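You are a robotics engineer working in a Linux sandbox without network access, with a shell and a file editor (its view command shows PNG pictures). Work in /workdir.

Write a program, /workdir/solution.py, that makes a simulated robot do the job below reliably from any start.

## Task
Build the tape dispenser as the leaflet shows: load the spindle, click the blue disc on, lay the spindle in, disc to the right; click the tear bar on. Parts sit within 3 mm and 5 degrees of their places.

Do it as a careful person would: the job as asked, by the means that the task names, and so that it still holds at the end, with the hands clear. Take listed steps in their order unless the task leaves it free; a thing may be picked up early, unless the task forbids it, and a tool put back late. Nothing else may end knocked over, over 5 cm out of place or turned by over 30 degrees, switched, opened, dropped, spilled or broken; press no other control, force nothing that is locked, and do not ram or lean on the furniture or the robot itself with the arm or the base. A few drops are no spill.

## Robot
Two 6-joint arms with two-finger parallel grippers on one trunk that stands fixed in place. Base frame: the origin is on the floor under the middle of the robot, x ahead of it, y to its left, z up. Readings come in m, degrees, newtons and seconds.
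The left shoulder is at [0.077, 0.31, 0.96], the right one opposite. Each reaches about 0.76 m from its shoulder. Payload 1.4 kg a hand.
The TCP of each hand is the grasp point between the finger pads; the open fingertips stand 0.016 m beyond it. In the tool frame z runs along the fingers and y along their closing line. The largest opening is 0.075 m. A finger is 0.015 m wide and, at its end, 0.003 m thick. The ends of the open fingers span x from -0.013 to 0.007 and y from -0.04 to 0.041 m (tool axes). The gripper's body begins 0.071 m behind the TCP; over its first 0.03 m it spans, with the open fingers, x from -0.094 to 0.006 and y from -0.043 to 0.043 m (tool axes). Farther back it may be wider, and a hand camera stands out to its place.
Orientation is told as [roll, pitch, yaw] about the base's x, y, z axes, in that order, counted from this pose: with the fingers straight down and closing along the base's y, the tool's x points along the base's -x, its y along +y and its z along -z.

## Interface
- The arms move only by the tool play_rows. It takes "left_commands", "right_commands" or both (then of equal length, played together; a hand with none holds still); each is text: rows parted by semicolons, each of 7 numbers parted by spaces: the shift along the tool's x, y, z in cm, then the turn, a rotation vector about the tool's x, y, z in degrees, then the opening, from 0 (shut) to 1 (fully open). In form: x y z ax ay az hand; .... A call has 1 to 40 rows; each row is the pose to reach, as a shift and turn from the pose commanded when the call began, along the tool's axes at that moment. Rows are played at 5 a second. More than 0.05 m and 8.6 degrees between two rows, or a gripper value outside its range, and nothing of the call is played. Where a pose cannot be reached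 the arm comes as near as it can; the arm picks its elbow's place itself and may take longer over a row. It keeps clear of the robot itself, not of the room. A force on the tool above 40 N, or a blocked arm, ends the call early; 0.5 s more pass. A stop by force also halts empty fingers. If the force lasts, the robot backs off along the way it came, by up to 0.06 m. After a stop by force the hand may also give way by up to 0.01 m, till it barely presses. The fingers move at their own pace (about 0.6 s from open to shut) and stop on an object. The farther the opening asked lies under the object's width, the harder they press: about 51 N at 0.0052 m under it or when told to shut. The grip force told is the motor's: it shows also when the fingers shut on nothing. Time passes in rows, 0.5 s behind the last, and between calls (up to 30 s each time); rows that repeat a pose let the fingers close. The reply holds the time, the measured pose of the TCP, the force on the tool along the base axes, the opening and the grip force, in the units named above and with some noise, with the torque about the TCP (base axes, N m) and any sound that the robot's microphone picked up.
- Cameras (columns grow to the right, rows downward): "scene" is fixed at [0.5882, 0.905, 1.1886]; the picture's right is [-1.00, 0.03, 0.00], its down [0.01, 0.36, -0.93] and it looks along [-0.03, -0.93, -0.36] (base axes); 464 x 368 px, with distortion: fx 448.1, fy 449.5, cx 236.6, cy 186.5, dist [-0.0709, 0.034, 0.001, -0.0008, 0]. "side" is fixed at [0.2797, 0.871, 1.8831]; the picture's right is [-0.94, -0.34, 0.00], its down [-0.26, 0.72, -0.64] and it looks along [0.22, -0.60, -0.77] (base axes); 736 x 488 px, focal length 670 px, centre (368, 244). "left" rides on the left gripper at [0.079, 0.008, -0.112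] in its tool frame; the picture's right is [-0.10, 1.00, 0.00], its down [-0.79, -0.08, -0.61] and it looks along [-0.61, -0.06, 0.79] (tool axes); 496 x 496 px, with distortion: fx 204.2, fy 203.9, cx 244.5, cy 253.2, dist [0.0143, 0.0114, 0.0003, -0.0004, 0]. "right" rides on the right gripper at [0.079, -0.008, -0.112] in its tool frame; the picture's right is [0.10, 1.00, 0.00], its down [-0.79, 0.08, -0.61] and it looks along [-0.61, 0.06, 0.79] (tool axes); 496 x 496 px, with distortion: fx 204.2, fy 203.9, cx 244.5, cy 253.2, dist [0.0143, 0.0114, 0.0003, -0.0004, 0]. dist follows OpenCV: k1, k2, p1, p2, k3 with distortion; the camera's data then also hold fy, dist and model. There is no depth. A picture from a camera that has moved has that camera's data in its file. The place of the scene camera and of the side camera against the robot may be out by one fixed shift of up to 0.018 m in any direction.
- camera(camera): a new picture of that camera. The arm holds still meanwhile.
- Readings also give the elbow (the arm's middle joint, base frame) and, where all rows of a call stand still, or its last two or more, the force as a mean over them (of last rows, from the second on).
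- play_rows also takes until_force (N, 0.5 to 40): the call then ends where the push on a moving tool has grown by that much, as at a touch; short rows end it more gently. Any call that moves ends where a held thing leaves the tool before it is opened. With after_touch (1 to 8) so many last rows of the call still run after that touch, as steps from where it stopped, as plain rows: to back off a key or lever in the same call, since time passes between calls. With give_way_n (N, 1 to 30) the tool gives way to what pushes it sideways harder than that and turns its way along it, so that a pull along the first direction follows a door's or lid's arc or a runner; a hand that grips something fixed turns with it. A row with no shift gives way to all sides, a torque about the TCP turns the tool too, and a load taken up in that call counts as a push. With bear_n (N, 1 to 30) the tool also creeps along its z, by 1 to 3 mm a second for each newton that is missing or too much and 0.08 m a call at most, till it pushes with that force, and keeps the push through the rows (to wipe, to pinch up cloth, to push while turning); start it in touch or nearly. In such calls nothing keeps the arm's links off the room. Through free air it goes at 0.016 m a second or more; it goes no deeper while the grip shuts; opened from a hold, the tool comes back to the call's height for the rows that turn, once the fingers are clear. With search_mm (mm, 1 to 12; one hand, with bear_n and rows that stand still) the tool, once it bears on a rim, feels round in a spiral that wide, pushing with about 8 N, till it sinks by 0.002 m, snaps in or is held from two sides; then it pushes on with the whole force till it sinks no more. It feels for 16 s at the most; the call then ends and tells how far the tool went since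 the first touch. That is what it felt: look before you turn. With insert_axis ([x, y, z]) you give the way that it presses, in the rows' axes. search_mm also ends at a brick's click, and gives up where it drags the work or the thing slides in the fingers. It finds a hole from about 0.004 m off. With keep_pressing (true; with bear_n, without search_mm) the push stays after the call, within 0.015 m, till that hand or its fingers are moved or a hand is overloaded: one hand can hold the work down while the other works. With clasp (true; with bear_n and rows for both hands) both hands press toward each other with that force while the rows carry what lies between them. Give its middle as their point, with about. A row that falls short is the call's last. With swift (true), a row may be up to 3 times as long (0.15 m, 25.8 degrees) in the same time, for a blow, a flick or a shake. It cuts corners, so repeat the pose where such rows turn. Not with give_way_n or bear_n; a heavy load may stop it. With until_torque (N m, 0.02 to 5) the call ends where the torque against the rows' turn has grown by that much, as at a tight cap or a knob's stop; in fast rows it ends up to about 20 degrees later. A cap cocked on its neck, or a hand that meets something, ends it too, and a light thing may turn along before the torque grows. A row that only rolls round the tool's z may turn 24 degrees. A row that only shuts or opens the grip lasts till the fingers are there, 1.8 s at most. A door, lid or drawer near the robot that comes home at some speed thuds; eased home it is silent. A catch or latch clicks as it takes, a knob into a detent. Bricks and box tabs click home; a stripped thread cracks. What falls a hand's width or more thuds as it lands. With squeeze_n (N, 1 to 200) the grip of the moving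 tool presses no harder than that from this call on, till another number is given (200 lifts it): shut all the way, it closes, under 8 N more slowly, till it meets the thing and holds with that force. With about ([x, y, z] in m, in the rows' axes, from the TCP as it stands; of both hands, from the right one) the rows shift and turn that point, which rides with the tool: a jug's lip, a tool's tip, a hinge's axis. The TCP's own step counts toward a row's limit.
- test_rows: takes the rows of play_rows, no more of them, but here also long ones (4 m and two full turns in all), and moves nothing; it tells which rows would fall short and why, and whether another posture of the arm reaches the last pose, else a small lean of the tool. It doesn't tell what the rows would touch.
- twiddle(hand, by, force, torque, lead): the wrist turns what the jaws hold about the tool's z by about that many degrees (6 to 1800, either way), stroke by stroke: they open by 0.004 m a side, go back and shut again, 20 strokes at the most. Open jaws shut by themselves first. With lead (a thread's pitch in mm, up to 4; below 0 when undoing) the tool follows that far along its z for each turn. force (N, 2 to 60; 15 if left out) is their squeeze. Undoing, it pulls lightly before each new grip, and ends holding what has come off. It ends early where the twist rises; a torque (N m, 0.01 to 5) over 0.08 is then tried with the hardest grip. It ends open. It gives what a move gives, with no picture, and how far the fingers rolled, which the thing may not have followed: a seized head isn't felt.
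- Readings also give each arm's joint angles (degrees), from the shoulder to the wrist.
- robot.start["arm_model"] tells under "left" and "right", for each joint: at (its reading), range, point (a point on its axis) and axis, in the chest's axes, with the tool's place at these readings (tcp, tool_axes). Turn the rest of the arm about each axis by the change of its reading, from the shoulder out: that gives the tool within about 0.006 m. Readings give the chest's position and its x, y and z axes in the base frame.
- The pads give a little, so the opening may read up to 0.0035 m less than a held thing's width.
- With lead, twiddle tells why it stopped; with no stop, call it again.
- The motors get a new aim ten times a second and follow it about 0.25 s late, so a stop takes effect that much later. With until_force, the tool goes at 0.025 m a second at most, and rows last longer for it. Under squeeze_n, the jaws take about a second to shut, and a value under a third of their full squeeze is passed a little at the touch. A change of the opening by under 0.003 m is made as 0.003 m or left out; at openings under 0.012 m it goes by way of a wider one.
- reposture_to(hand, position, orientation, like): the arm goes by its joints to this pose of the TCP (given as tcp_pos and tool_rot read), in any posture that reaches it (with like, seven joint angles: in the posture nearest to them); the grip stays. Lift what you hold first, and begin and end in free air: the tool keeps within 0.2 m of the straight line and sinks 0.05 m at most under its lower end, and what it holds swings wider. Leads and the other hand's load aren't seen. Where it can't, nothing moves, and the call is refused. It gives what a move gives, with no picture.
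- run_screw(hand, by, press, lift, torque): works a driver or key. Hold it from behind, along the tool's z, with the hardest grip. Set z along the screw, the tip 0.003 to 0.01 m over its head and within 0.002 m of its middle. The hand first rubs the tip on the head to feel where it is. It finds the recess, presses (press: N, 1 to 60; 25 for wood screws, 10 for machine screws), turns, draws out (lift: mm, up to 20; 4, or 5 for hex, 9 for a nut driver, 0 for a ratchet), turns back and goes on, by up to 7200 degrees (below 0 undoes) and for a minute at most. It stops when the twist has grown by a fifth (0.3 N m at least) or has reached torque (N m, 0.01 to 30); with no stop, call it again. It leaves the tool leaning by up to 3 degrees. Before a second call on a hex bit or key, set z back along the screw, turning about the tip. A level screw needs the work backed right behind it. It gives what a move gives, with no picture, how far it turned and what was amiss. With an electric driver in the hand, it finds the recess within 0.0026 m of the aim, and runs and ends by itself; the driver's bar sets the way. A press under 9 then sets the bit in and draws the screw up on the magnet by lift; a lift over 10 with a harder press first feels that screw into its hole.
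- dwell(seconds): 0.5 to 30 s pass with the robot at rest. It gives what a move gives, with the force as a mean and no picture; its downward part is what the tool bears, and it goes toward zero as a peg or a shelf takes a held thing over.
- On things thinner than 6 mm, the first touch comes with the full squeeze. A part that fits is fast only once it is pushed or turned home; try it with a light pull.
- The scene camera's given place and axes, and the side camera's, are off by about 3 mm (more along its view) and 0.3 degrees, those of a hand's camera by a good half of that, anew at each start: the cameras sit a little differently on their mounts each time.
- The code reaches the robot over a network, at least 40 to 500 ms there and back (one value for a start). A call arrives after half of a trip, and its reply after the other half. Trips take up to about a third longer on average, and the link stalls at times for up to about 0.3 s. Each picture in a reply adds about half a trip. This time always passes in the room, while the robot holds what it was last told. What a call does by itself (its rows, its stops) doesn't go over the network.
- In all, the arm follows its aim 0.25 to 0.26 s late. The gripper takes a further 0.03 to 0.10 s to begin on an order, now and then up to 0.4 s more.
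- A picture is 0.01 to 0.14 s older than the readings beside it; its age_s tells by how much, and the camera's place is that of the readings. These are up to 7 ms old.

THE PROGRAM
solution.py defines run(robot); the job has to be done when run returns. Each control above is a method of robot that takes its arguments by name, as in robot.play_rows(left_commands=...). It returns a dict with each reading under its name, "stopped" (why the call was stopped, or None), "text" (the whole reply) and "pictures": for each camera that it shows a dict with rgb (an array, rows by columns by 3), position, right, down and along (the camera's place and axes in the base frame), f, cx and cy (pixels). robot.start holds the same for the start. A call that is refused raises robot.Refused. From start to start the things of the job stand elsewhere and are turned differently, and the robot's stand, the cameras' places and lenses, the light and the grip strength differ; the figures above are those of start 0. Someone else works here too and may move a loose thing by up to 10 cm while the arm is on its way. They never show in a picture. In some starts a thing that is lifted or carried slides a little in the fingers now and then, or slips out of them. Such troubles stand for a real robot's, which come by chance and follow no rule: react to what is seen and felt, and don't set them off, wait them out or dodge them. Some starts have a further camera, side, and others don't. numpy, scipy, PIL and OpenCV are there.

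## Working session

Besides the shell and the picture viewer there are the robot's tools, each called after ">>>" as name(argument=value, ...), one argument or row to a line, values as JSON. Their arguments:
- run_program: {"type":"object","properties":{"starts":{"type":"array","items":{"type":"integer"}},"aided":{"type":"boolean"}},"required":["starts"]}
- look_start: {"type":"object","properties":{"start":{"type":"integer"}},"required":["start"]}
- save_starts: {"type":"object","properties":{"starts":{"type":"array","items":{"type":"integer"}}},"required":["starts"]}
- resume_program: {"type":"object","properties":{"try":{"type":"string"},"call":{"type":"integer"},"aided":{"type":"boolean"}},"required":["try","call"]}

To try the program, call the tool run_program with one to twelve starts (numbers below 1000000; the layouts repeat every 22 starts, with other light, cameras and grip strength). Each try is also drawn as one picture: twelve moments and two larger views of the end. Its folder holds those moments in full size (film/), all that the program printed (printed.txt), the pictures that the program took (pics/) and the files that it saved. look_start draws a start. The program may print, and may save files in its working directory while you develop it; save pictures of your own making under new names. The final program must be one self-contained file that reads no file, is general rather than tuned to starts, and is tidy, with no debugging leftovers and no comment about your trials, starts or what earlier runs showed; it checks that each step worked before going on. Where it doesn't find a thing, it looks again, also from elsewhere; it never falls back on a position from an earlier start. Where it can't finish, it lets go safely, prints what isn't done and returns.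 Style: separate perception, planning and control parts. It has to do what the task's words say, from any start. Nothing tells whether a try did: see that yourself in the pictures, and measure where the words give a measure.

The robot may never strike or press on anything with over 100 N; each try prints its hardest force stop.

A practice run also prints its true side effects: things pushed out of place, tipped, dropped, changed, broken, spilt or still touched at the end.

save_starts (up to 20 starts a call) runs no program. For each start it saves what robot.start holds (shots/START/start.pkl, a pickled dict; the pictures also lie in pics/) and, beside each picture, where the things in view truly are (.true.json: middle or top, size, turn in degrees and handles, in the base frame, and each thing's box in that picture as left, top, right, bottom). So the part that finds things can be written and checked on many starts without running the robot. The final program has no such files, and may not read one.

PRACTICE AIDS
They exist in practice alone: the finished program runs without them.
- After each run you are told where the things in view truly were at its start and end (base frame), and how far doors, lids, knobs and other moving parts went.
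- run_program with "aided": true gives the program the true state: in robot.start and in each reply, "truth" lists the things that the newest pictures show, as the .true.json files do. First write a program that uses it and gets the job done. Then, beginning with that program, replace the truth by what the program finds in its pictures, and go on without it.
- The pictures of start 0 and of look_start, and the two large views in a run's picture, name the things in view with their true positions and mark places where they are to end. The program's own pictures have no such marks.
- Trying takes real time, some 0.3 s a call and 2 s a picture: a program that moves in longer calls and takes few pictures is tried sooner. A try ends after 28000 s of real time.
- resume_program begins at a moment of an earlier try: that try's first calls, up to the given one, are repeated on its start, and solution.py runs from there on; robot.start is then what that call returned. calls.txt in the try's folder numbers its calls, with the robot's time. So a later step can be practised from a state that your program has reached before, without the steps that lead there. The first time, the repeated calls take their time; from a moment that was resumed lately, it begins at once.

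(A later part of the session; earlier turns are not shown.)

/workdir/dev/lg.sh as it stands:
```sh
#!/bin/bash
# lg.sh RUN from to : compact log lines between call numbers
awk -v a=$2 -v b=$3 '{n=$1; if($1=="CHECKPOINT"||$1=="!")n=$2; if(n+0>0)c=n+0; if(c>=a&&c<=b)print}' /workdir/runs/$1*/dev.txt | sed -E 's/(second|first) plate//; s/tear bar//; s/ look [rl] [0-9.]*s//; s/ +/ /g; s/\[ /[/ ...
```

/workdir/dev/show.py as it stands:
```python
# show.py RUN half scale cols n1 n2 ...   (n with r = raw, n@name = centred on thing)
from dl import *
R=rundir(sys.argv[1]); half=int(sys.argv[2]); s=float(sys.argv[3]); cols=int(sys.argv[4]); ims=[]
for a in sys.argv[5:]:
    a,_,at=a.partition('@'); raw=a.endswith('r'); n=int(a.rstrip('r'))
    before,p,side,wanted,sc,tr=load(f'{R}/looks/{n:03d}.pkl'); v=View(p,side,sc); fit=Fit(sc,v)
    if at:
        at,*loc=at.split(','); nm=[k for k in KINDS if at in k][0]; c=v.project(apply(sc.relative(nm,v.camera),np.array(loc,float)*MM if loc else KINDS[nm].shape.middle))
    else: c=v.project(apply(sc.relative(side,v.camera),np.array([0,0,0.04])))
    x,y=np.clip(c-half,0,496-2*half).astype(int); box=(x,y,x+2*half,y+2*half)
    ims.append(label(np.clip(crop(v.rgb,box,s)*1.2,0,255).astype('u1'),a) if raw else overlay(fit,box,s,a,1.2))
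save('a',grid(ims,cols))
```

```bash
cd /workdir; cat src/f_planning.py
```

```text
# ======================================================================================
# Planning
# ======================================================================================

Grip = namedtuple("Grip", "tool width opening cost")
Hold = namedtuple("Hold", "cost side grip")
# A long, narrow fit is entered by one of its ends, leaning, that far inside the seat's end and at first that deep.
Entry = namedtuple("Entry", "ends lean inset bite")
# A thing enters its seat from above by depth, aimed within some distance. It is safely in below the height
# "enough", and the fingers can take it down to "short". Left below "loose", the next part will push it home.
Seat = namedtuple("Seat", "parent local depth within enough short entry middle loose", defaults=[0, None, ZERO, 0])

STAND_OFF, LIFT, HOVER = 0.055, 0.05, 0.025
PLATFORM_FRONT, PLATFORM_TOP = 150, 895
# The robot keeps these spheres about its gripper, camera and wrist (x, y, z, radius) off its platform and its shoulders.
KEEP_OUT = np.array([(-30, 0, -60, 85), (84, 0, -115, 40), (-44, 0, -166, 50)]) * MM
SHOULDER_RADIUS = 0.055
NO_HOLD = Hold(np.inf, None, None)


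def grips(anchor, closing, approach, reach, width, gap, pitches=range(-60, 61, 10), cost=0.0):
    """Grips on a point of a thing (mm), pitched about the closing line. The fingers end that far beyond the point."""
    family = []
    for way, pitch in product((1, -1), pitches):
        along = FINGER_TIP - (reach - 7 * abs(np.sin(pitch * DEG))) / np.cos(pitch * DEG)
        tool = pose(frame(approach, way * closing, (2, 1)), np.array(anchor) * MM) @ turn(Y, pitch) @ shift(-MM, 0, -along * MM)
        family.append(Grip(tool, width * MM, min((width + 2 * gap) * MM, FULL_OPENING), cost + (pitch / 35) ** 2))
    return family


def pivots(anchor, closing, approach, reach, width, gap, pitches, cost):
    """Grips that swing about a point, with the fingertips that far past it."""
    upright = grips(anchor, closing, approach, reach, width, gap, [0], cost)
    pivot = shift(MM, 0, (FINGER_TIP - reach) * MM)
    return [grip._replace(tool=grip.tool @ pivot @ turn(Y, pitch) @ inverse(pivot)) for grip in upright for pitch in pitches]


ROLL_GRIPS = grips((43.2, 0, 6), X, -Z, 6, 10.5, 9)
PLATE_GRIPS = (grips((0, 0, 58), Y, -Z, 14, 8, 9) + grips((13, 0, 78), Y, -Z, 14, 8, 9, range(-55, 56, 10), cost=1)
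               + grips((0, 0, 30), X, -Y, 3, 56, 8, range(-60, 61, 10), cost=5))
GRIPS = {
    "first plate": PLATE_GRIPS,
    "second plate": PLATE_GRIPS,
    "spindle": grips((0, 0, 127), Y, -Z, 10, PIN, 16),
    "red roll": ROLL_GRIPS,
    "yellow roll": ROLL_GRIPS,
    "spacer": grips((42, 0, 3), X, -Z, 4.5, 8, 9),
    "disc": grips((0, 0, 10), Y, -Z, 5, 42, 9),
    "tear bar": grips((0, 0, 9), X, -Z, 6.5, 18, 10) + pivots((0, 0, 9), Y, -Z, 2, 70, 3, range(-120, 121, 10), 4),
    "reel": (grips((0, 0, 133), Y, -Z, 8, PIN, 16, (-60, -50, -40, -30, 30, 40, 50, 60))
             + grips((36, 0, 69.8), Z, -X, 9, 68.5, 4, (-20, 0, 20), cost=6)),
}

# Turns of a tool that points more or less down.
LEANING = np.array([turn(Z, way) @ turn(Y, lean) @ turn(Z, roll) @ pose(DOWN)
                    for way, lean, roll in product(range(0, 360, 30), (0, 12, 24, 32, 40, 48), range(0, 360, 30))])
LEANING_COST = (angle_between(LEANING[:, :3, 2], -Z) / 30) ** 2

RINGS = ("red roll", "spacer", "yellow roll")
# Where shut fingertips press a thing down that hangs above its place, in mm.
TAP_POINTS = {"red roll": (45, 0, 12), "spacer": (43.5, 0, 5), "yellow roll": (45, 0, 12), "tear bar": (0, 0, BAR_TOP)}
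TAP_POINTS |= dict.fromkeys(PLATES, (15, 0, PLATE_TOP))
# How a held thing may have slid unnoticed: the hand's camera sees a plate edge-on and the spindle end-on.
BLIND_SLIDES = {"spindle": spread((1, 1, 4), 1)} | dict.fromkeys(PLATES, spread((4, 0.3, 4), (0.2, 4, 0.3)))
# The ways in which a thing can be put down safely, unless that is upright.
STEADY = {"spindle": turn(X, [95]), "tear bar": turn(Y, [0, 90])} | dict.fromkeys(PLATES, turn(X, [0, 90]))


def ring_seat(foot, height, gripped, loose):
    depth = DRUM_TOP - foot
    short = depth - height + gripped + 1
    return Seat("spindle", shift(z=(foot + height / 2) * MM), depth * MM, 1.2 * MM, 0, short * MM, loose=loose * MM)


def slot_seat(y):
    return Seat("base", shift(SLOT_X * MM, y * MM, SLOT_FLOOR * MM), (BASE_TOP - SLOT_FLOOR) * MM, 0.7 * MM, 10 * MM, 2 * MM,
                Entry(np.outer((28 * MM, -28 * MM), X), 11, 5 * MM, 6.5 * MM))


REEL_MIDDLE = (KEY_FOOT + BOSS_TOP) / 2 * MM * Z
SEATS = {
    "socket": Seat("roll board", shift(*np.multiply(SOCKET, MM), (SOCKET_TOP - KEY_DEPTH - KEY_FOOT) * MM),
                   (KEY_DEPTH + KEY_FOOT) * MM, 0.8 * MM, (KEY_DEPTH + 6) * MM, loose=(KEY_DEPTH + 7) * MM),
    "left slot": slot_seat(SLOT_Y),
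    "right slot": slot_seat(-SLOT_Y),
    "red roll": ring_seat(FLANGE_TOP, 24, 12, 12),
    "spacer": ring_seat(FLANGE_TOP + 24, 10, 6.5, 36),
    "yellow roll": ring_seat(FLANGE_TOP + 34, 24, 12, 4),
    "boss": Seat("spindle", shift(z=DRUM_TOP * MM), (SPINDLE_TOP - DRUM_TOP) * MM, MM, 6 * MM, 3 * MM),
    "notches": Seat("base", shift(SLOT_X * MM, 0, (SLOT_FLOOR + NOTCH_FLOOR + PIN / 2) * MM) @ turn(X, 90) @ pose(p=-REEL_MIDDLE),
                    35 * MM, 1.2 * MM, 13 * MM, 0, Entry(np.outer(-44 * MM, Y), 5, 2 * MM, 8 * MM), REEL_MIDDLE),
    "ridge": Seat("base", shift(POST_X * MM, 0, POST_TOP * MM), (RIDGE_TOP - POST_TOP) * MM, 0.7 * MM, 4 * MM, 1.5 * MM,
                  Entry(np.outer((29 * MM, -29 * MM), Y), 10, -4 * MM, 6 * MM)),
}


def ways_in(name, parent):
    """The turns in which a thing may be held at its seat. Let go askew on the table, the tear bar drops flat."""
    if (name, parent) != ("tear bar", "table"):
        return KINDS[name].symmetry
    return (TWICE[:, None] @ BAR_AXIS @ turn(Y, [0, -25, 25]) @ inverse(BAR_AXIS)).reshape(-1, 4, 4)


def misfit(scene, name, seat):
    """How far the thing is off its seat, along the parent's axes; by how many degrees; and the seat's nearest pose."""
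    kind, T = KINDS[name], scene.relative(name, seat.parent)
    goals = seat.local @ kind.symmetry
    turns = twist_of(inverse(goals) @ T)[:, 3:]
    k = np.linalg.norm(turns, axis=1).argmin()
    return apply(T, seat.middle) - apply(goals[k], seat.middle), np.linalg.norm(turns[k, :2 if kind.round else 3]) / DEG, goals[k]


def entered(scene, name, seat):
    offset, degrees, _ = misfit(scene, name, seat)
    return np.linalg.norm(offset[:2]) < 8 * MM and -6 * MM < offset[2] < seat.depth + 3 * MM and degrees < 25


def seated(scene, name, seat):
    offset, degrees, _ = misfit(scene, name, seat)
    return np.linalg.norm(offset[:2]) < 3 * MM and abs(offset[2]) < 2.5 * MM and degrees < 4.5


def approach(tools, rise=LIFT):
    """For each tool pose, the poses on the way there along the fingers, and on the way up."""
    return np.stack([tools @ shift(z=-back) for back in (0, 0.01, 0.025, STAND_OFF)] + [shift(z=rise) @ tools], -3)


class Planner:
    """Chooses grips and paths that the arms can reach and that keep clear of the things and the room."""

    # The robot's platform and the other arm, where it is parked.
    ROBOT = {side: Shape().box(0, 0, 2 * PLATFORM_FRONT, 1000, 0, PLATFORM_TOP, GREY)
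             .box(150, -SIGN[side] * 480, 330, 240, 1000, 1400, GREY) for side in SIDES}
    EASY, DETOUR = 9, 4  # a cost that needs no second thought, and the cost of putting a thing down on the way

    def __init__(self, scene):
        self.scene = scene
        self.troubles = {side: [] for side in SIDES}  # postures in which something went wrong

    def gaps(self, side, angles, opening, load=(), ignore=()):
        """For each obstacle, the least room left to the arm and to what it carries at any of these joint angles."""
        scene = self.scene
        spheres = [hand_spheres(opening)]
        spheres += [np.insert(apply(scene.relative(name, side), KINDS[name].outline[::2]), 3, MM, 1) for name in load]
        spheres = np.concatenate(spheres)
        joints = scene.kinematics[side].chain(angles)[1]
        forearm = joints[:, 3:4] + np.linspace(0, 0.6, 4)[:, None] * (joints[:, 2:3] - joints[:, 3:4])
        points = np.concatenate([apply(scene.hand_at(side, angles), spheres[:, :3]), forearm], 1).reshape(-1, 3)
        radii = np.tile(np.r_[spheres[:, 3], [0.045] * 4], len(angles))
        height = points[:, 2] - scene.pose("table")[2, 3]
        gaps = {"table": (height - radii).min(), "leaflet": (scene.back() + 0.025 + 0.27 * height - points[:, 0] - radii).min()}
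        bodies = {name: (KINDS[name].shape, scene.pose(name)) for name in scene.known() if name not in (*load, *ignore)}
        for name, (shape, T) in (bodies | {"robot": (self.ROBOT[side], pose())}).items():
            local = apply(inverse(T), points)
            near = np.maximum(shape.low - local, local - shape.high).max(-1) - radii < 0.03
            gaps[name] = (shape.distance(local[near]) - radii[near]).min(initial=0.03)
        return gaps | {"robot": min(gaps["robot"], self.shoulder_room(side, scene.kinematics[side].forward(angles)).min())}

    def shoulder_room(self, side, tools):
        away = apply(tools, KEEP_OUT[1, :3]) - self.scene.kinematics[side].root
        return np.linalg.norm(away, axis=-1) - KEEP_OUT[1, 3] - SHOULDER_RADIUS

    def postures(self, side, ways):
        """For each way of the tool, its joint angles and how awkward they are; infinite out of reach."""
        angles, bulk = self.scene.angles_for(side, ways), hand_spheres(0)[-8:]
        margin = self.scene.kinematics[side].margin(angles).min(-1)
        height = (apply(ways, bulk[:, :3])[..., 2] - bulk[:, 3]).min((-1, -2)) - TABLE_HEIGHT
        beyond = np.maximum(apply(ways, KEEP_OUT[:, :3])[..., ::2] - (PLATFORM_FRONT * MM, PLATFORM_TOP * MM), 0)
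        room = np.minimum((np.linalg.norm(beyond, axis=-1) - KEEP_OUT[:, 3]).min(-1), self.shoulder_room(side, ways)).min(-1)
        strains = np.mean((angles[..., 4] / DEG / 50) ** 2 + (angles[..., 5] / DEG / 110) ** 2, -1)
        strains += (np.maximum(22 - margin, 0) / 10) ** 2 + (np.maximum(11 - margin, 0) / 2.5) ** 2
        strains += (np.maximum(0.02 - room, 0) / 0.01) ** 2
        for trouble in self.troubles[side]:
            strains += 2 * np.exp(-((np.linalg.norm(angles - trouble, axis=-1).min(-1) / (20 * DEG)) ** 2))
        return angles, np.where((margin > 2) & (np.minimum(height, room) > 0), strains, np.inf)

    def stance(self, side, ways, opening, work, ignore=(), costs=0):
        """The cost and the number of the best of these ways of the tool.

        The fingers may come close to the work; from all else the arm had better keep a distance.
        """
        angles, strains = self.postures(side, ways)
        strains, best = strains + costs, (np.inf, 0)
        for k in np.argsort(strains):
            if strains[k] >= best[0]:
                break
            gaps = self.gaps(side, angles[k], opening, ignore=ignore)
            crowding = sum(max(1 - gap / (0.004 if name in work else 0.015), 0) ** 2 for name, gap in gaps.items())
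            if min(gaps.values()) > 0:
                best = min(best, (strains[k] + 3 * crowding, k))
        return best

    def placing(self, name, hold, seat):
        """The best way into the seat with this hold: its cost, the thing's pose there, and the end that leads."""
        goals, grip, parent, costs = seat.local @ ways_in(name, seat.parent), hold.grip, self.scene.pose(seat.parent), 0
        ends = seat.entry.ends if seat.entry else np.zeros((1, 3))
        goals, ends = np.repeat(goals, len(ends), 0), np.tile(ends, (len(goals), 1))
        ways = approach(shift(z=seat.short) @ parent @ goals @ grip.tool, seat.depth - seat.short + HOVER)
        if seat.entry:
            points, outward = apply(goals, seat.middle) + ends, unit(ends)
            leaning = turn(np.cross(Z, outward), seat.entry.lean) @ pose(p=-points) @ goals @ grip.tool
            mouth = [pose(p=points + seat.depth * Z + k * seat.entry.inset * outward) @ leaning for k in (-1, 1)]
            ways = np.concatenate([ways, parent @ np.stack(mouth, 1)], 1)
            costs = len(seat.entry.ends[1:]) * (1 - np.sum(outward * (goals @ grip.tool)[:, :3, 0], 1))  # best toward the camera
        cost, k = self.stance(hold.side, ways, min(grip.width + 0.008, FULL_OPENING), [seat.parent], self.scene.riders(name), costs)
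        return cost, goals[k], ends[k]

    def pickings(self, name, family):
        """The best hold for each arm and each grip that can take the thing where it is."""
        holds = []
        for grip, side in product(family, SIDES):
            tools = KINDS[name].symmetry @ grip.tool
            cost, k = self.stance(side, approach(self.scene.pose(name) @ tools), grip.opening, self.scene.riders(name) + ["table"])
            holds.append(Hold(grip.cost + cost, side, grip._replace(tool=tools[k])))
        return [hold for hold in holds if hold.cost < np.inf]

    def placings(self, name, family, seat):
        """Each hold, with what it costs to bring the thing into the seat with it."""
        holds = [Hold(grip.cost, side, grip) for grip, side in product(family, SIDES)]
        return [hold._replace(cost=hold.cost + self.placing(name, hold, seat)[0]) for hold in holds]

    def cheapest(self, name, holds, seat):
        """The hold that brings the thing into the seat at the least cost in all."""
        best = NO_HOLD
        for hold in sorted(holds, key=lambda hold: hold.cost):
            if hold.cost < best.cost and (cost := hold.cost + self.placing(name, hold, seat)[0]) < best.cost:
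                best = hold._replace(cost=cost)
        return best

    def resting_places(self, name):
        """Seats on bare parts of the table in which the thing lies steadily."""
        scene, spots = self.scene, table_grid(0.025).reshape(-1, 3)
        outline = np.concatenate([apply(scene.relative(rider, name), KINDS[rider].outline) for rider in scene.riders(name)])
        rests = STEADY.get(name, pose()[None]) @ pose(p=-KINDS[name].shape.middle)
        rests = shift(z=-apply(rests, outline)[..., 2].min(-1)) @ rests
        taken = [scene.cells[~(scene.cloth & scene.top)]]
        for other in set(scene.known()) - set(scene.riders(name)):
            shape, local = KINDS[other].shape, apply(scene.relative("table", other), scene.cells)
            taken.append(scene.cells[np.linalg.norm(local - np.clip(local, shape.low, shape.high), axis=-1) < 0.01])
        taken = KDTree(np.concatenate(taken)[:, :2])
        spots = spots[(taken.query(spots[:, :2])[0] > 0.025) & (np.abs(spots[:, :2]) < 0.47).all(1)]
        poses = (pose(p=spots)[:, None, None] @ turn(Z, np.arange(0, 360, 30))[:, None] @ rests).reshape(-1, 4, 4)
        poses = poses[taken.query(apply(poses, outline[::1 + len(outline) // 40])[..., :2])[0].min(-1) > 0.016]
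        chosen = np.random.default_rng(0).permutation(len(poses))[:1200]
        return [Seat("table", T, HOVER, 3 * MM, 14 * MM, 2 * MM * (name == "tear bar")) for T in poses[chosen]]

    def stopover(self, name, firsts, lasts=(), spare=()):
        """Where best to put the thing down with one of the first holds, so that it can go on to one of the last.

        Gives the first hold, with the cost of it all, and the place. The way on may have one more stopover.
        """
        places, best = self.resting_places(name) + list(spare), (NO_HOLD, None)
        if not places:
            return best
        rests = np.array([self.scene.pose(place.parent) @ place.local for place in places])

        def strains(holds, turns=KINDS[name].symmetry):
            poses = rests[:, None] @ turns[::3 if KINDS[name].round else 1]
            return np.array([self.postures(hold.side, approach(poses @ hold.grip.tool))[1].min(1) for hold in holds])

        def least(table, holds):
            return (table + np.array([[hold.cost] for hold in holds])).min(0)

        bounds = least(strains(firsts, ways_in(name, "table")), firsts)
        if lasts:
            table = strains(lasts)
            longer = (strains(lasts, ways_in(name, "table")) + least(table, lasts)).min(1) + self.DETOUR
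            lasts = [hold._replace(cost=min(hold.cost, hold.grip.cost + cost)) for hold, cost in zip(lasts, longer)]
            bounds += least(table, lasts)
        for k in np.argsort(bounds)[:40]:
            if bounds[k] < best[0].cost:
                hold = self.cheapest(name, firsts, places[k])
                cost = hold.cost + self.DETOUR + (self.cheapest(name, lasts, places[k]).cost if lasts else 0)
                if cost < best[0].cost:
                    best = hold._replace(cost=cost), places[k]
        return best

    def transfer(self, name, family, seat, holds, spare=()):
        """The best of these holds, and where to take the thing with it: into its seat, or to a stopover first."""
        plans = [(self.cheapest(name, holds, seat), seat)]
        if holds and plans[0][0].cost > self.EASY:
            plans.append(self.stopover(name, holds, self.placings(name, family, seat), spare))
        return min(plans, key=lambda plan: plan[0].cost)

    def walled_in(self, name, seat, other, other_seat):
        """Whether the thing's seat is hard to get at once the other thing is in place."""
        before = self.scene.save()
        self.scene.put(other, other_seat.parent, other_seat.local, 0)
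        cost = min(hold.cost for hold in self.placings(name, GRIPS[name], seat))
        self.scene.restore(before)
        return cost > self.EASY

    def viewing(self, point):
        """An empty hand and its pose for a close look at a point."""
        tools, empty = pose(p=point) @ LEANING @ shift(z=-0.085), [side for side in SIDES if not self.scene.riders(side)]
        views = [(*self.stance(side, tools[:, None], FULL_OPENING, (), costs=LEANING_COST), side) for side in empty]
        cost, k, side = min(views, default=(np.inf, 0, None))
        return (side, tools[k]) if cost < np.inf else None

    def side_view(self, side, name):
        """A pose in which this hand sees the face of a plate or the flank of the spindle, well away from the holding arm."""
        scene, other, T = self.scene, SIDES[side == "left"], self.scene.pose(name)
        tools, sight = pose(p=T[:3, 3]) @ LEANING @ shift(z=-0.26), np.abs(LEANING[:, :3, 2] @ T[:3, :3])
        facing = sight[:, 1] if name in PLATES else 1 - sight[:, 2]
        joints = scene.kinematics[other].chain(scene.nodes[other + " joints"].angles[None])[1][0]
        limb = np.r_[apply(scene.pose(other), KEEP_OUT[:, :3]), np.linspace(joints[2], joints[3], 5)]
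        apart = KDTree(limb).query(apply(tools, KEEP_OUT[:, :3]))[0].min(-1) > 0.17
        fit = apart & (facing > 0.4) & (SIGN[side] * LEANING[:, 1, 2] < 0.1)
        cost, k = self.stance(side, tools[:, None], FULL_OPENING, (), costs=np.where(fit, 10 * (1 - facing), np.inf))
        return tools[k] if cost < np.inf else None

    def tapping(self, name, point):
        """The best hold for pressing a point of the thing down with the lowest corner of the shut fingertips."""
        corner = np.clip(-6 * LEANING[:, 2, :2], -1, 1) * (7, 3) + (1, 0)
        tools = pose(p=point) @ LEANING @ shift(*-corner.T * MM, -FINGER_TIP * MM)
        riders, holds = self.scene.riders(name), []
        for side in SIDES:
            cost, k = self.stance(side, approach(tools), 0, [self.scene.nodes[name].parent], riders, LEANING_COST)
            holds.append(Hold(cost, side, Grip(inverse(self.scene.pose(name)) @ tools[k], 0, 0, 0)))
        return min(holds, key=lambda hold: hold.cost)

    def raised(self, side, angles, level, radius=0.0):
        """The posture with the tool at least that high and that far out from the shoulder, or drawn in as reach demands."""
        kinematics = self.scene.kinematics[side]
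        T = kinematics.forward(angles)
        outward = (T[:3, 3] - kinematics.root) * (1, 1, 0)
        rise, stretch = max(level - T[2, 3], 0), max(radius - np.linalg.norm(outward), 0)
        if rise == stretch == 0:
            return angles
        options = kinematics.solve(pose(p=rise * Z + np.outer(stretch - np.arange(0, 0.15, 0.01), unit(outward))) @ T)
        return options[np.minimum(kinematics.margin(options), 3).argmax()]

    def route(self, side, start, goal, openings, load=()):
        """Joint angles to pass through: up as far as needed, across, and down. The fingers move on the way across."""
        kinematics, best = self.scene.kinematics[side], (-np.inf, np.array([start, goal]))

        def shortfall(a, b, opening, leeway):
            path = np.linspace(a, b, 2 + int(np.abs(b - a).max() / DEG / 1.5))
            gaps = self.gaps(side, path, opening, load)
            return min(gap - min(leeway.get(name, 1) - 2 * MM, 0.02) for name, gap in gaps.items())

        first, last = (self.gaps(side, end[None], opening, load) for end, opening in zip((start, goal), openings))
        room = {name: min(first[name], last[name]) for name in ("robot", "leaflet")}
        for radius, level in product((0, 0.28), np.arange(0.78, 1.12, 0.03)):
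            corners = np.array([start, *(self.raised(side, end, level, radius) for end in (start, goal)), goal])
            if kinematics.margin(corners[1:3]).min() >= min(0, kinematics.margin(corners[::3]).min()):
                worst = min(shortfall(*corners[:2], openings[0], first), shortfall(*corners[2:], openings[1], last),
                            *(shortfall(*corners[1:3], opening, room) for opening in set(openings)))
                if worst > best[0] + 0.1 * MM:
                    best = worst, corners
                if worst >= 0:
                    break
        return best[1]
```

```bash
cd /workdir/dev; export OMP_NUM_THREADS=1 OPENBLAS_NUM_THREADS=1; ./lg.sh 050_start1022 110 140 120; rm -f ../v/a.png; python show.py 050_start1022 70 2.3 4 128 130 132 139 163r@second 163@second 172r@second 172@second 201r@second 201@second 203r@second 203@second
```

```text
111 43/0.76 MISSED {'second plate'} te [-1.3 -1.4 2.1] low 762 tilt 0/1
INSPECT [-0.2 -0.2 -0.7] 1
CHECKPOINT 111 STEP right slot #0 t=367s
PLAN right cost 1.2 pitch 30 w 8 
115 99/0.60 te [21.9 4.5 -20.9] low 742 tilt 99/6
SETBACK the has moved
CHECKPOINT 117 STEP right slot #1 t=383s
PLAN right cost 1.3 pitch 10 w 8 
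119 84/0.62 te [20.7 3.1 -20.1] low 742 tilt 99/6
121 105/0.62 te [21. 2.8 -21.4] low 742 tilt 99/5
126 42/0.41 te [21.7 1.8 -21.3] low 742 tilt 99/5
128 58/0.34 te [21. 1.8 -21.2] low 793 tilt 98/5
130 base 225/0.84 56/0.50 te [20.6 -1.3 -20.4] low 792 tilt 101/1
130 seen off [2.3 0. 42.9] rot [-0.2 -1.3 0. ] F [-6.3 -3.6 -1.3]
132 
CROSS [3.5 -0. -5.3 -0. -0.4 -0. ]
136 base 235/0.80 47/0.57 te [21.2 -2.6 -11.1] low 779 tilt 111/11
136 seen off [6.3 0.6 21.9] rot [-0. -11.3 -0. ] F [-5.4 -3.4 -0.4]
137 go 15.9 off [5.3 0. 17.1] rot [-0.1 -11.1 0. ] F [-0.2 0.6 1.5]
138 go 11.1 off [6.2 0.6 15.1] rot [0.1 -11.2 -0. ] F [2.2 0.6 6.3]
139 base 235/0.79 46/0.80 te [19. -2.8 -13.4] low 772 tilt 108/14
139 seen off [10.6 0.2 14.1] rot [0.4 -14.5 -0.5] F [2.2 0.6 6.3]
140 go 10.0 off [9.6 1.3 13.4] rot [0.3 -11.9 -0.2] F [-4.8 -2.6 3.5]
```

View /workdir/v/a.png

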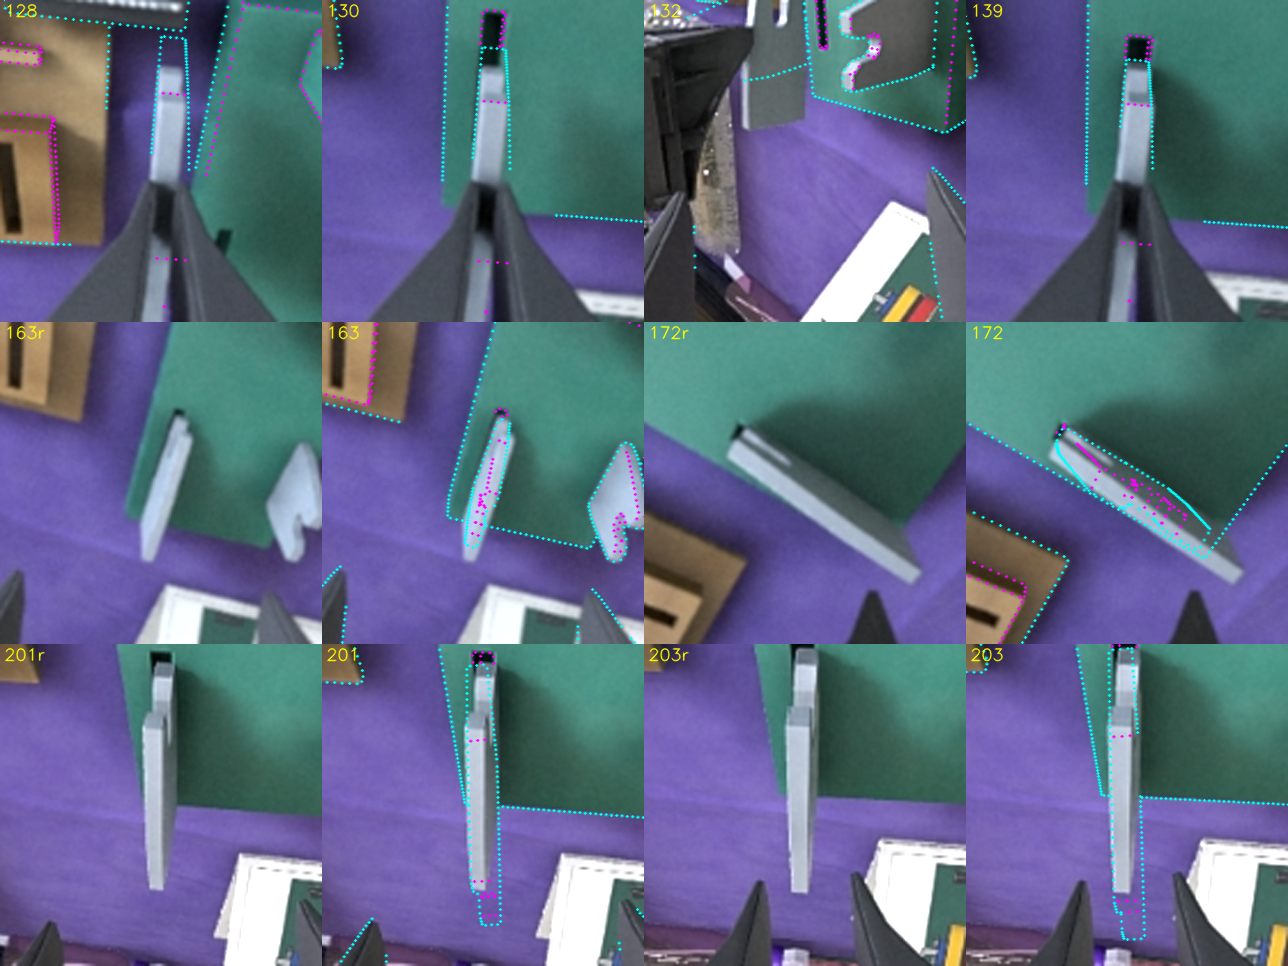

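```bash
cd /workdir; cat src/c_filter.py | sed -n 1,233p
```

```text
# ======================================================================================
# Perception
# ======================================================================================

TABLE_HEIGHT = 0.75
WORK_AREA = (0.15, 0.68), (-0.56, 0.56)


def spread(shift_mm, turn_degrees):
    """Standard deviations of a twist."""
    return np.r_[np.broadcast_to(shift_mm, 3) * MM, np.broadcast_to(turn_degrees, 3) * DEG]


def slack(name, T, shift_mm, turn_degrees):
    """How far a thing at pose T may be off. The boards and the base stay flat on the table."""
    if name not in FIXTURES:
        return spread(shift_mm, turn_degrees)
    return np.kron(np.eye(2), np.abs(T[:3, :3].T)) @ spread((shift_mm, shift_mm, 0.2), (0.05, 0.05, turn_degrees))


def table_grid(step):
    """Points on the table, in rows that run away from the robot."""
    return np.stack(np.meshgrid(*(np.arange(*span, step) for span in WORK_AREA), 0.0), -1)[:, :, 0]


def read_pose(reply, side):
    return tool_pose(reply[side + "_tcp_pos"], reply[side + "_tool_rot"])


def camera_pose(picture):
    axes = np.array([picture["right"], picture["down"], picture["along"]]).T
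    return pose(Rotation.from_matrix(axes).as_matrix(), picture["position"])


class Node:
    """A frame that rides on its parent. Its error is a small twist in its own axes."""

    def __init__(self, parent, local, slot):
        self.parent, self.local, self.slot = parent, local, slot

    def basis(self):
        return np.eye(6)

    def nudge(self, step):
        self.local = self.local @ pose_of(step)


class Joints(Node):
    """The frame at the end of an arm. Its error is an offset in each joint's reading."""

    def __init__(self, parent, kinematics, slot):
        super().__init__(parent, pose(), slot)
        self.kinematics, self.angles, self.offsets = kinematics, np.zeros(6), np.zeros(6)

    def basis(self):
        jacobian = self.kinematics.jacobian(self.angles + self.offsets, self.local[:3, 3])
        return np.kron(np.eye(2), self.local[:3, :3].T) @ jacobian

    def nudge(self, step):
        self.offsets = self.offsets + step
        self.local = self.kinematics.forward(self.angles + self.offsets)


class Scene:
    """Where the things, the hands and their cameras are, with one covariance for all (a Kalman filter)."""

    JOINT_OFFSET, ROOT, MOUNT = 2.5 * DEG, spread(2, 0.3), spread((1.2, 1.2, 2), 0.12)
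    SAG, SAG_RANGE = spread(1.5, 0.3), 1.5  # what offsets don't explain, and over how many radians it changes
    BACKLASH = np.array([0.16, 0, 0, 0, 0.07, 0.06]) * DEG
    PLAY, FLEX = spread(0.6, 0.08), spread(0.25, 0.03)  # what changes with each move, and with each newton of push

    def __init__(self, start):
        self.nodes, self.found, self.opening = {}, set(), dict.fromkeys(SIDES, FULL_OPENING)
        self.kinematics = {side: Kinematics(start, side) for side in SIDES}
        self.mounts = {side: inverse(read_pose(start, side)) @ camera_pose(start["pictures"][side]) for side in SIDES}
        self.anchors = {}  # the held things, as their hands' cameras have them
        self.cells = table_grid(0.01)
        # Where the cloth has been seen, and where it surely lies on the table and doesn't hang over its front edge.
        self.cloth, self.top = np.zeros((2,) + self.cells.shape[:2], bool)
        deviations = []

        def add(name, kind, parent, local, deviation):
            self.nodes[name] = kind(parent, local, slice(6 * len(self.nodes), 6 * len(self.nodes) + 6))
            deviations.append(np.broadcast_to(deviation, 6))

        add("table", Node, None, shift(z=TABLE_HEIGHT), spread((0, 0, 3), (0.1, 0.1, 0)))
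        for side in SIDES:
            add(side + " root", Node, None, pose(), self.ROOT)
            add(side + " joints", Joints, side + " root", self.kinematics[side], self.JOINT_OFFSET)
            add(side + " sag", Node, side + " joints", pose(), self.SAG)
            add(side, Node, side + " sag", pose(), self.PLAY)
            add(side + " camera", Node, side, self.mounts[side], self.MOUNT)
        for name in KINDS:
            add(name, Node, "table", pose(), 0)
        self.covariance = np.diag(np.concatenate(deviations) ** 2)
        for side in SIDES:
            self.read_arm(side, read_pose(start, side))

    def pose(self, name):
        if name is None:
            return pose()
        return self.pose(self.nodes[name].parent) @ self.nodes[name].local

    def relative(self, name, to):
        return inverse(self.pose(to)) @ self.pose(name)

    def ancestors(self, name):
        parent = self.nodes[name].parent
        return [] if parent is None else [parent] + self.ancestors(parent)

    def known(self):
        return [name for name in KINDS if self.found >= KINDS.keys() & {name, *self.ancestors(name)}]

    def riders(self, name):
        """The thing and all that rides on it."""
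        return [other for other in self.known() if name in [other] + self.ancestors(other)]

    def back(self):
        """The x at which the work ends; the leaflet stands behind it."""
        return max((apply(self.pose(name), KINDS[name].outline)[:, 0].max() for name in self.found.intersection(FIXTURES)), default=0.55)

    def built_in(self, name):
        return self.nodes[name].parent in ("base", "spindle")

    def sensitivity(self, name, to):
        """How the filter's errors add up to the error of one frame against another, in the first one's axes."""
        rows, own = np.zeros((6, len(self.covariance))), inverse(self.pose(name))
        for sign, end in ((1, name), (-1, to)):
            for link in [end] + self.ancestors(end):
                node = self.nodes[link]
                rows[:, node.slot] += sign * adjoint(own @ self.pose(link)) @ node.basis()
        return rows

    def uncertainty(self, name, to):
        rows = self.sensitivity(name, to)
        return rows @ self.covariance @ rows.T

    def nudge(self, step):
        for node in self.nodes.values():
            node.nudge(step[node.slot])

    def save(self):
        return {name: dict(vars(node)) for name, node in self.nodes.items()}, self.covariance.copy(), set(self.found)

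    def restore(self, saved):
        for name, values in saved[0].items():
            vars(self.nodes[name]).update(values)
        self.covariance, self.found = saved[1].copy(), set(saved[2])

    def read_arm(self, side, reading):
        """Takes the tool's pose as the motors read it. Gives the angles of the links, which trail the motors."""
        joints, sag, motors = self.nodes[side + " joints"], self.nodes[side + " sag"], self.kinematics[side].solve(reading)
        angles = np.clip(joints.angles, motors - self.BACKLASH, motors + self.BACKLASH)
        keep = np.exp(-np.linalg.norm(angles - joints.angles) / self.SAG_RANGE)
        joints.angles = angles
        joints.nudge(0)
        sag.local = pose_of(keep * twist_of(sag.local))
        self.covariance[sag.slot] *= keep
        self.covariance[:, sag.slot] *= keep
        self.loosen(side + " sag", self.SAG * np.sqrt(1 - keep**2))
        return angles

    def flex(self, side, push):
        """After a move, the hand is a little off where the links should hold it, the more so under a downward push."""
        up = self.pose(side + " sag")[2, :3]
        self.put(side, side + " sag", pose(p=up * self.FLEX[2] * push), np.hypot(self.PLAY, self.FLEX * push))

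    def angles_for(self, side, tool):
        """The joint angles at which the hand truly has this pose."""
        end = inverse(self.pose(side + " root")) @ tool @ inverse(self.nodes[side + " sag"].local)
        return self.kinematics[side].solve(end) - self.nodes[side + " joints"].offsets

    def hand_at(self, side, angles):
        end = self.kinematics[side].forward(angles + self.nodes[side + " joints"].offsets)
        return self.pose(side + " root") @ end @ self.nodes[side + " sag"].local

    def loosen(self, name, deviation, about=np.eye(4)):
        """The frame may have moved by about that much, at and along the axes of a pose on it."""
        slot, change = self.nodes[name].slot, adjoint(about) * deviation
        self.covariance[slot, slot] += change @ change.T

    def unsettle(self, name, shift_mm, turn_degrees):
        """The thing may have been nudged by about that much."""
        self.loosen(name, slack(name, self.pose(name), shift_mm, turn_degrees))

    def slide(self, name, shift_mm, turn_degrees):
        """The held thing may have slid between the pads by about that much; a round one may also have rocked."""
        rock = 0.8 if KINDS[name].round else 0.2
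        deviation = spread((shift_mm, rock / 2, shift_mm), (rock, turn_degrees, 1.5 * rock))
        self.loosen(name, deviation, self.relative(self.nodes[name].parent, name))

    def grasp(self, name, side, grip):
        """The fingers have shut on the thing and lined it up with their pads."""
        self.loosen(name, spread((0.6, 1.5, 0.6), (2, 1.2, 2)), self.relative(side, name))
        self.attach(name, side)
        rows = (adjoint(inverse(grip)) @ self.sensitivity(name, side))[1::2]
        self.constrain(rows, -twist_of(self.relative(name, side) @ grip)[1::2], spread(0.3, 0.8 if KINDS[name].round else 0.1)[1::2])
        self.anchors[side] = self.relative(name, side + " camera")

    def recall(self, name, side):
        """A held thing looks alike in every picture, so each is weighed against its place in the grip alone."""
        self.put(name, side + " camera", self.anchors[side], 0)
        self.attach(name, side)
        self.slide(name, 0.7, 1.5)

    def note_slip(self, name, side, shift_mm=1.5, turn_degrees=2):
        now, tool = self.relative(name, side + " camera"), self.relative(side, name)
        if differ(now @ tool, self.anchors[side] @ tool, shift_mm * MM, turn_degrees):
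            self.anchors[side] = now

    def put(self, name, parent, local, deviation):
        """Starts a thing's estimate afresh."""
        node = self.nodes[name]
        node.parent, node.local = parent, local
        self.covariance[node.slot] = self.covariance[:, node.slot] = 0
        self.loosen(name, deviation)
        self.found.add(name)

    def attach(self, name, parent):
        """From now on the thing rides on this parent."""
        node, change = self.nodes[name], np.eye(len(self.covariance))
        change[node.slot] = self.sensitivity(name, parent)
        node.local, node.parent = self.relative(name, parent), parent
        self.covariance = change @ self.covariance @ change.T

    def constrain(self, rows, errors, deviations):
        """Takes in measurements: rows times the filter's error equal errors, within deviations."""
        gain = self.covariance @ rows.T
        gain = gain @ np.linalg.inv(rows @ gain + np.diag(np.square(deviations)))
        self.nudge(gain @ errors)
        self.covariance = self.covariance - gain @ rows @ self.covariance
```

```bash
cd /workdir; sed -n 1,175p src/b_models.py
```

```text
CLOTH, WOOD, GREEN, BLUE, RED, YELLOW, CREAM, BLACK, GREY, STEEL, HAND = range(11)
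FAR = 9.0


class Polytope:
    def __init__(self, corners):
        self.corners = np.array(corners, float) * MM
        planes = np.unique(np.round(ConvexHull(self.corners).equations, 7), axis=0)
        self.normals, self.offsets = planes[:, :3], -planes[:, 3:]

    def span(self, eye, rays):
        """Where each ray enters and leaves."""
        slope = self.normals @ rays.T + 1e-12
        reach = (self.offsets - self.normals @ eye[:, None]) / slope
        return np.where(slope < 0, reach, -FAR).max(0), np.where(slope > 0, reach, FAR).min(0)

    def distance(self, points):
        return (self.normals @ points.T - self.offsets).max(0)


class Cylinder:
    def __init__(self, diameter, low, high, at):
        self.at, self.radius, self.low, self.high = np.array(at) * MM, diameter / 2 * MM, low * MM, high * MM
        self.corners = np.array([[*(self.at - self.radius), self.low], [*(self.at + self.radius), self.high]])

    def span(self, eye, rays):
        offset = eye[:2] - self.at
        a, b = rays[:, 0] ** 2 + rays[:, 1] ** 2 + 1e-12, rays[:, :2] @ offset
        square = b * b - a * (offset @ offset - self.radius**2)
        half = np.sqrt(np.maximum(square, 0))
        caps = (np.array([[self.low], [self.high]]) - eye[2]) / (rays[:, 2] + 1e-12)
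        enter = np.where(square > 0, np.maximum((-b - half) / a, caps.min(0)), FAR)
        return enter, np.minimum((-b + half) / a, caps.max(0))

    def distance(self, points):
        outward = np.hypot(*(points[:, :2] - self.at).T) - self.radius
        return np.maximum(outward, np.maximum(self.low - points[:, 2], points[:, 2] - self.high))


class Shape:
    """Coloured solids with holes, built from sizes in mm. A piece without colour is a hole in the last solid."""

    def __init__(self):
        self.solids, self.lines, self.circles, self.walls = [], [], [], []
        self.low, self.high = np.full(3, FAR), np.full(3, -FAR)

    def add(self, piece, colour):
        if colour is None:
            self.solids[-1][2].append(piece)
        else:
            self.solids.append((piece, colour, []))
            self.low, self.high = np.minimum(self.low, piece.corners.min(0)), np.maximum(self.high, piece.corners.max(0))
        return self

    def prism(self, outline, low, high, colour=None, axis=2, edges=True):
        bottom, top = (np.insert(np.array(outline, float), axis, level, 1) for level in (low, high))
        if edges:
            ends = np.r_[np.roll(bottom, 1, 0), np.roll(top, 1, 0), top]
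            self.lines += list(np.stack([np.r_[bottom, top, bottom], ends], 1) * MM)
        return self.add(Polytope(np.r_[bottom, top]), colour)

    def box(self, x, y, length, width, low, high, colour=None, edges=True):
        outline = [(x + i * length / 2, y + j * width / 2) for i, j in ((-1, -1), (1, -1), (1, 1), (-1, 1))]
        return self.prism(outline, low, high, colour, edges=edges)

    def cylinder(self, diameter, low, high, colour=None, at=(0, 0), rims=(True, True)):
        piece = Cylinder(diameter, low, high, at)
        self.circles += [(*piece.at, z, piece.radius) for z, rim in zip((piece.low, piece.high), rims) if rim]
        if colour is not None and rims[0]:
            self.walls.append(piece)
        return self.add(piece, colour)

    @property
    def middle(self):
        return (self.low + self.high) / 2

    @property
    def radius(self):
        return np.linalg.norm(self.high - self.low) / 2

    def cast(self, eye, rays):
        """The range and the colour at which each ray first meets the shape."""
        ranges, colours = np.full(len(rays), FAR), np.full(len(rays), CLOTH)
        for piece, colour, holes in self.solids:
            enter, leave = piece.span(eye, rays)
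            for hole in holes:
                first, last = hole.span(eye, rays)
                enter = np.where((first <= enter + 1e-6) & (last > enter), last, enter)
            hit = (enter < leave - 1e-6) & (enter > 0) & (enter < ranges)
            ranges[hit], colours[hit] = enter[hit], colour
        return ranges, colours

    def distance(self, points):
        """A lower bound of each point's distance from the shape; negative inside."""
        nearest = np.full(len(points), FAR)
        for piece, _, holes in self.solids:
            gap = piece.distance(points)
            for hole in holes:
                gap = np.maximum(gap, -hole.distance(points))
            nearest = np.minimum(nearest, gap)
        return nearest

    def edges(self, spacing, eye=None):
        """Points along the edges with their directions; given an eye, also along the outlines of round walls."""
        lines = list(self.lines)
        for wall in self.walls if eye is not None else ():
            toward = eye[:2] - wall.at
            spread = np.arccos(min(1, wall.radius / np.linalg.norm(toward)))
            for angle in np.arctan2(toward[1], toward[0]) + np.array([-spread, spread]):
                foot = wall.at + wall.radius * np.array([np.cos(angle), np.sin(angle)])
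                lines.append(np.array([(*foot, wall.low), (*foot, wall.high)]))
        points, directions = [np.zeros((0, 3))], [np.zeros((0, 3))]
        for start, end in lines:
            count = round(np.linalg.norm(end - start) / spacing)
            points.append(start + np.outer((np.arange(count) + 0.5) / max(count, 1), end - start))
            directions.append(np.tile(end - start, (count, 1)))
        for *centre, radius in self.circles:
            angle = np.linspace(0, 2 * np.pi, round(2 * np.pi * radius / spacing), endpoint=False)
            points.append(centre + radius * np.c_[np.cos(angle), np.sin(angle), 0 * angle])
            directions.append(np.c_[-np.sin(angle), np.cos(angle), 0 * angle])
        return np.concatenate(points), unit(np.concatenate(directions))


class Kind:
    """A sort of thing: its shape, the turns that leave it the same, and the ways in which it can lie."""

    def __init__(self, shape, colours, symmetry, tilts=((X, 0),)):
        self.shape, self.colours, self.symmetry = shape, np.atleast_1d(colours), symmetry
        self.round = len(symmetry) > 2
        self.outline = shape.edges(6 * MM)[0]
        self.rests = [turn(axis, degrees) for axis, degrees in tilts]
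        for rest in self.rests:
            rest[2, 3] = -apply(rest, self.outline)[:, 2].min()
            rest[:2, 3] = -(rest[:3, :3] @ shape.middle)[:2]


# The base's x runs from its post to its back, so the dispenser's right is -y.
SLOT_X, SLOT_Y, SLOT_FLOOR, BASE_TOP = 35, 48.5, 12, 30
POST_X, POST_TOP, RIDGE_TOP = -88, 88, 97
BOARD_TOP, HOLDER_X, HOLDER_Y, HOLDER_TOP = 8, 70, 28, 24
SOCKET, SOCKET_TOP, KEY_DEPTH = (-60, -60), 43.7, 9
PLATE_TOP, NOTCH_FLOOR = 93, 70
KEY_FOOT, FLANGE_TOP, DRUM_TOP, BOSS_TOP, SPINDLE_TOP, PIN = 26, 40, 100, 114, 139, 12
BAR_TOP, BLADE_TOP, TOOTH = 15, 19.5, 4


def base_shape():
    shape = Shape().box(0, 0, 210, 132, 2, BASE_TOP, GREEN)
    for side in (-1, 1):
        shape.box(SLOT_X, side * SLOT_Y, 57.4, 8.8, SLOT_FLOOR, BASE_TOP)
    shape.box(POST_X, 0, 22, 70, BASE_TOP, POST_TOP, GREEN).box(POST_X, 0, 5.6, 57.4, POST_TOP, RIDGE_TOP, GREEN)
    return shape.box(POST_X - 11.1, 0, 0.2, 60, 45, 75.5, STEEL)


def plate_board_shape():
    shape = Shape().box(0, 0, 240, 150, 1.5, BOARD_TOP, WOOD).box(HOLDER_X, 0, 70, 100, BOARD_TOP, HOLDER_TOP, WOOD)
    for side in (-1, 1):
        shape.box(-20 + side * 24.2, 0, 5, 92, BOARD_TOP, 16, WOOD)
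    return shape


def roll_board_shape():
    shape = Shape().box(0, 0, 250, 240, 1.5, BOARD_TOP, WOOD).box(*SOCKET, 49.4, 49.4, BOARD_TOP, SOCKET_TOP, WOOD)
    shape.box(*SOCKET, 25.3, 25.3, SOCKET_TOP - KEY_DEPTH, SOCKET_TOP)
    shape.cylinder(13.5, BOARD_TOP, SOCKET_TOP - KEY_DEPTH, at=SOCKET)
    for x, y in ((-60, 60), (65, 60), (65, -60)):
        for side in (-1, 1):
            shape.box(x + side * 24.2, y, 5, 100, BOARD_TOP, 16, WOOD)
    return shape


def plate_shape():
    def mirrored(half):
```

```bash
cd /workdir/dev; export OMP_NUM_THREADS=1 OPENBLAS_NUM_THREADS=1; ./lg.sh 050_start1022 53 76 120; rm -f ../v/a.png; python show.py 050_start1022 80 2 4 71r@second 71@second 111r@second 111@second 115r@second 115@second 132r@second 132@second; cat t18.py t33.py
```

```text
 53 spindle 91/0.71 te [0.4 -1.2 -0.1] low 767 tilt 0/0
INSPECT spindle [-0.3 -0.3 10.5] 0
CHECKPOINT 53 STEP left slot #0 t=169s
PLAN right cost 1.2 pitch 30 w 8 
 57 68/0.87 te [-6.2 0.3 1. ] low 758 tilt 0/0
 59 79/0.80 te [-6.6 0.3 1.1] low 758 tilt 0/0
 64 24/0.82 te [-6.7 -0. 1.6] low 758 tilt 0/0
 66 64/0.84 te [-6.9 0.1 -9. ] low 796 tilt 0/1
 ! 68 {'stopped': 'stopped in row 10 (right hand): the held thing left the tool; the commanded pose is now the measured 
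SETBACK the right arm was halted: stopped in row 10 (right hand): the held thing left the tool; the commanded pose is no
CHECKPOINT 69 STEP left slot #1 t=219s
 72 94/0.58 te [-26.4 3.4 -33.9] low 742 tilt 99/5
CHECKPOINT 72 STEP left slot #2 t=229s
PLAN right cost 2.1 pitch 30 w 8 
 76 55/0.88 MISSED {'second plate'} te [-3.6 0.7 1.3] low 758 tilt 0/0
from dl import *
import io
R=rundir(sys.argv[1]); name=sys.argv[2]
_sure=Look.sure; _spots=Guesser.spots; _poses=Guesser.poses
def sure(L,n):
    s=L.fit.support(L.scene.riders(n)); T=L.scene.pose(n)
    if n==name: print('     fit',apply(T,KINDS[n].shape.middle)*1000,'tilt %.0f'%angle_between(T[:3,2],Z),len(s),'%.2f'%(s.mean() if len(s) else 0),'taken',L.taken(n))
    return _sure(L,n)
def poses(G,spot):
    r=_poses(G,spot); print('  spot',spot*1000,len(r)); return r
Look.sure=sure; Guesser.poses=poses
for n in map(int,sys.argv[3:]):
    before,p,side,wanted,sc,tr=load(f'{R}/looks/{n:03d}.pkl'); sc=load(before)
    th=tr['things'] if isinstance(tr,dict) else tr
    print(n,wanted,[(t['centre'],t['tilt']) for t in th if name.split()[0] in t['name']],'back %.3f'%sc.back())
    L=Look(sc,p,side).update(wanted); print('  ->',name in L.seen)
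from dl import *
from multiprocessing import Pool
W={'tear bar':'tear bar','spacer':'spacer ring','spindle':'tape spindle','disc':'blue end disc','red roll':'red tape roll','yellow roll':'yellow tape roll'}
names=sys.argv[1].split(',')
if len(sys.argv)>2: exec(sys.argv[2])
def one(f):
    b,p,side,w,sc,tr=load(f); out=[]
    if len(w)<5 or not set(FIXTURES)&sc.found: return []
    th={t['name']:t for t in (tr['things'] if isinstance(tr,dict) else tr)}; L=Look(sc,p,side)
    for n in names:
        if W[n] not in th: continue
        t=th[W[n]]; px=L.view.project(apply(inverse(sc.pose(L.view.camera)),np.array(t['centre'])))
        if not L.view.shows(px,25) or L.view.lookup(L.view.hidden,px): continue
        sv=L.fit.save(); sc.found.discard(n); ok=L.relocate(n)
        tilt=angle_between(sc.pose(n)[:3,2],Z); tt=t['tilt']
        if n=='tear bar': tilt=tt
        if n!='disc' and n!='spindle': tilt=min(tilt,180-tilt); tt=min(tt,180-tt)
        d=np.linalg.norm(apply(sc.pose(n),KINDS[n].shape.middle)-t['centre'])
        out.append((n,'none' if not ok else 'false' if d>0.04 else 'tilt' if abs(tilt-tt)>7 else 'good',f[14:-4].replace('/looks',''),round(tilt),tt,round(d*1000))); L.fit.restore(sv)
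    return out
fs=[f for R in sorted(glob.glob('/workdir/runs/04[12]*')+glob.glob('/workdir/runs/034_*')) for f in sorted(glob.glob(R+'/looks/*.pkl'))[:6]]
t0=time.time()
with Pool(2) as P: r=[x for y in P.map(one,fs,4) for x in y]
for n in names: print(n,dict(Counter(x[1] for x in r if x[0]==n)),[x[2:] for x in r if x[0]==n and x[1] in('tilt','false')][:8])
print('%.0fs'%(time.time()-t0))Traceback (most recent call last):
  File "/workdir/dev/show.py", line 6, in <module>
    before,p,side,wanted,sc,tr=load(f'{R}/looks/{n:03d}.pkl'); v=View(p,side,sc); fit=Fit(sc,v)
                               ~~~~^^^^^^^^^^^^^^^^^^^^^^^^^^
  File "/workdir/dev/dl.py", line 36, in load
    return Un(io.BytesIO(f) if isinstance(f,bytes) else open(f,'rb')).load()
                                                        ~~~~^^^^^^^^
FileNotFoundError: [Errno 2] No such file or directory: '/workdir/runs/050_start1022/looks/071.pkl'
```

View /workdir/v/a.png

```text
The path /workdir/v/a.png does not exist. Please provide a valid path.
```

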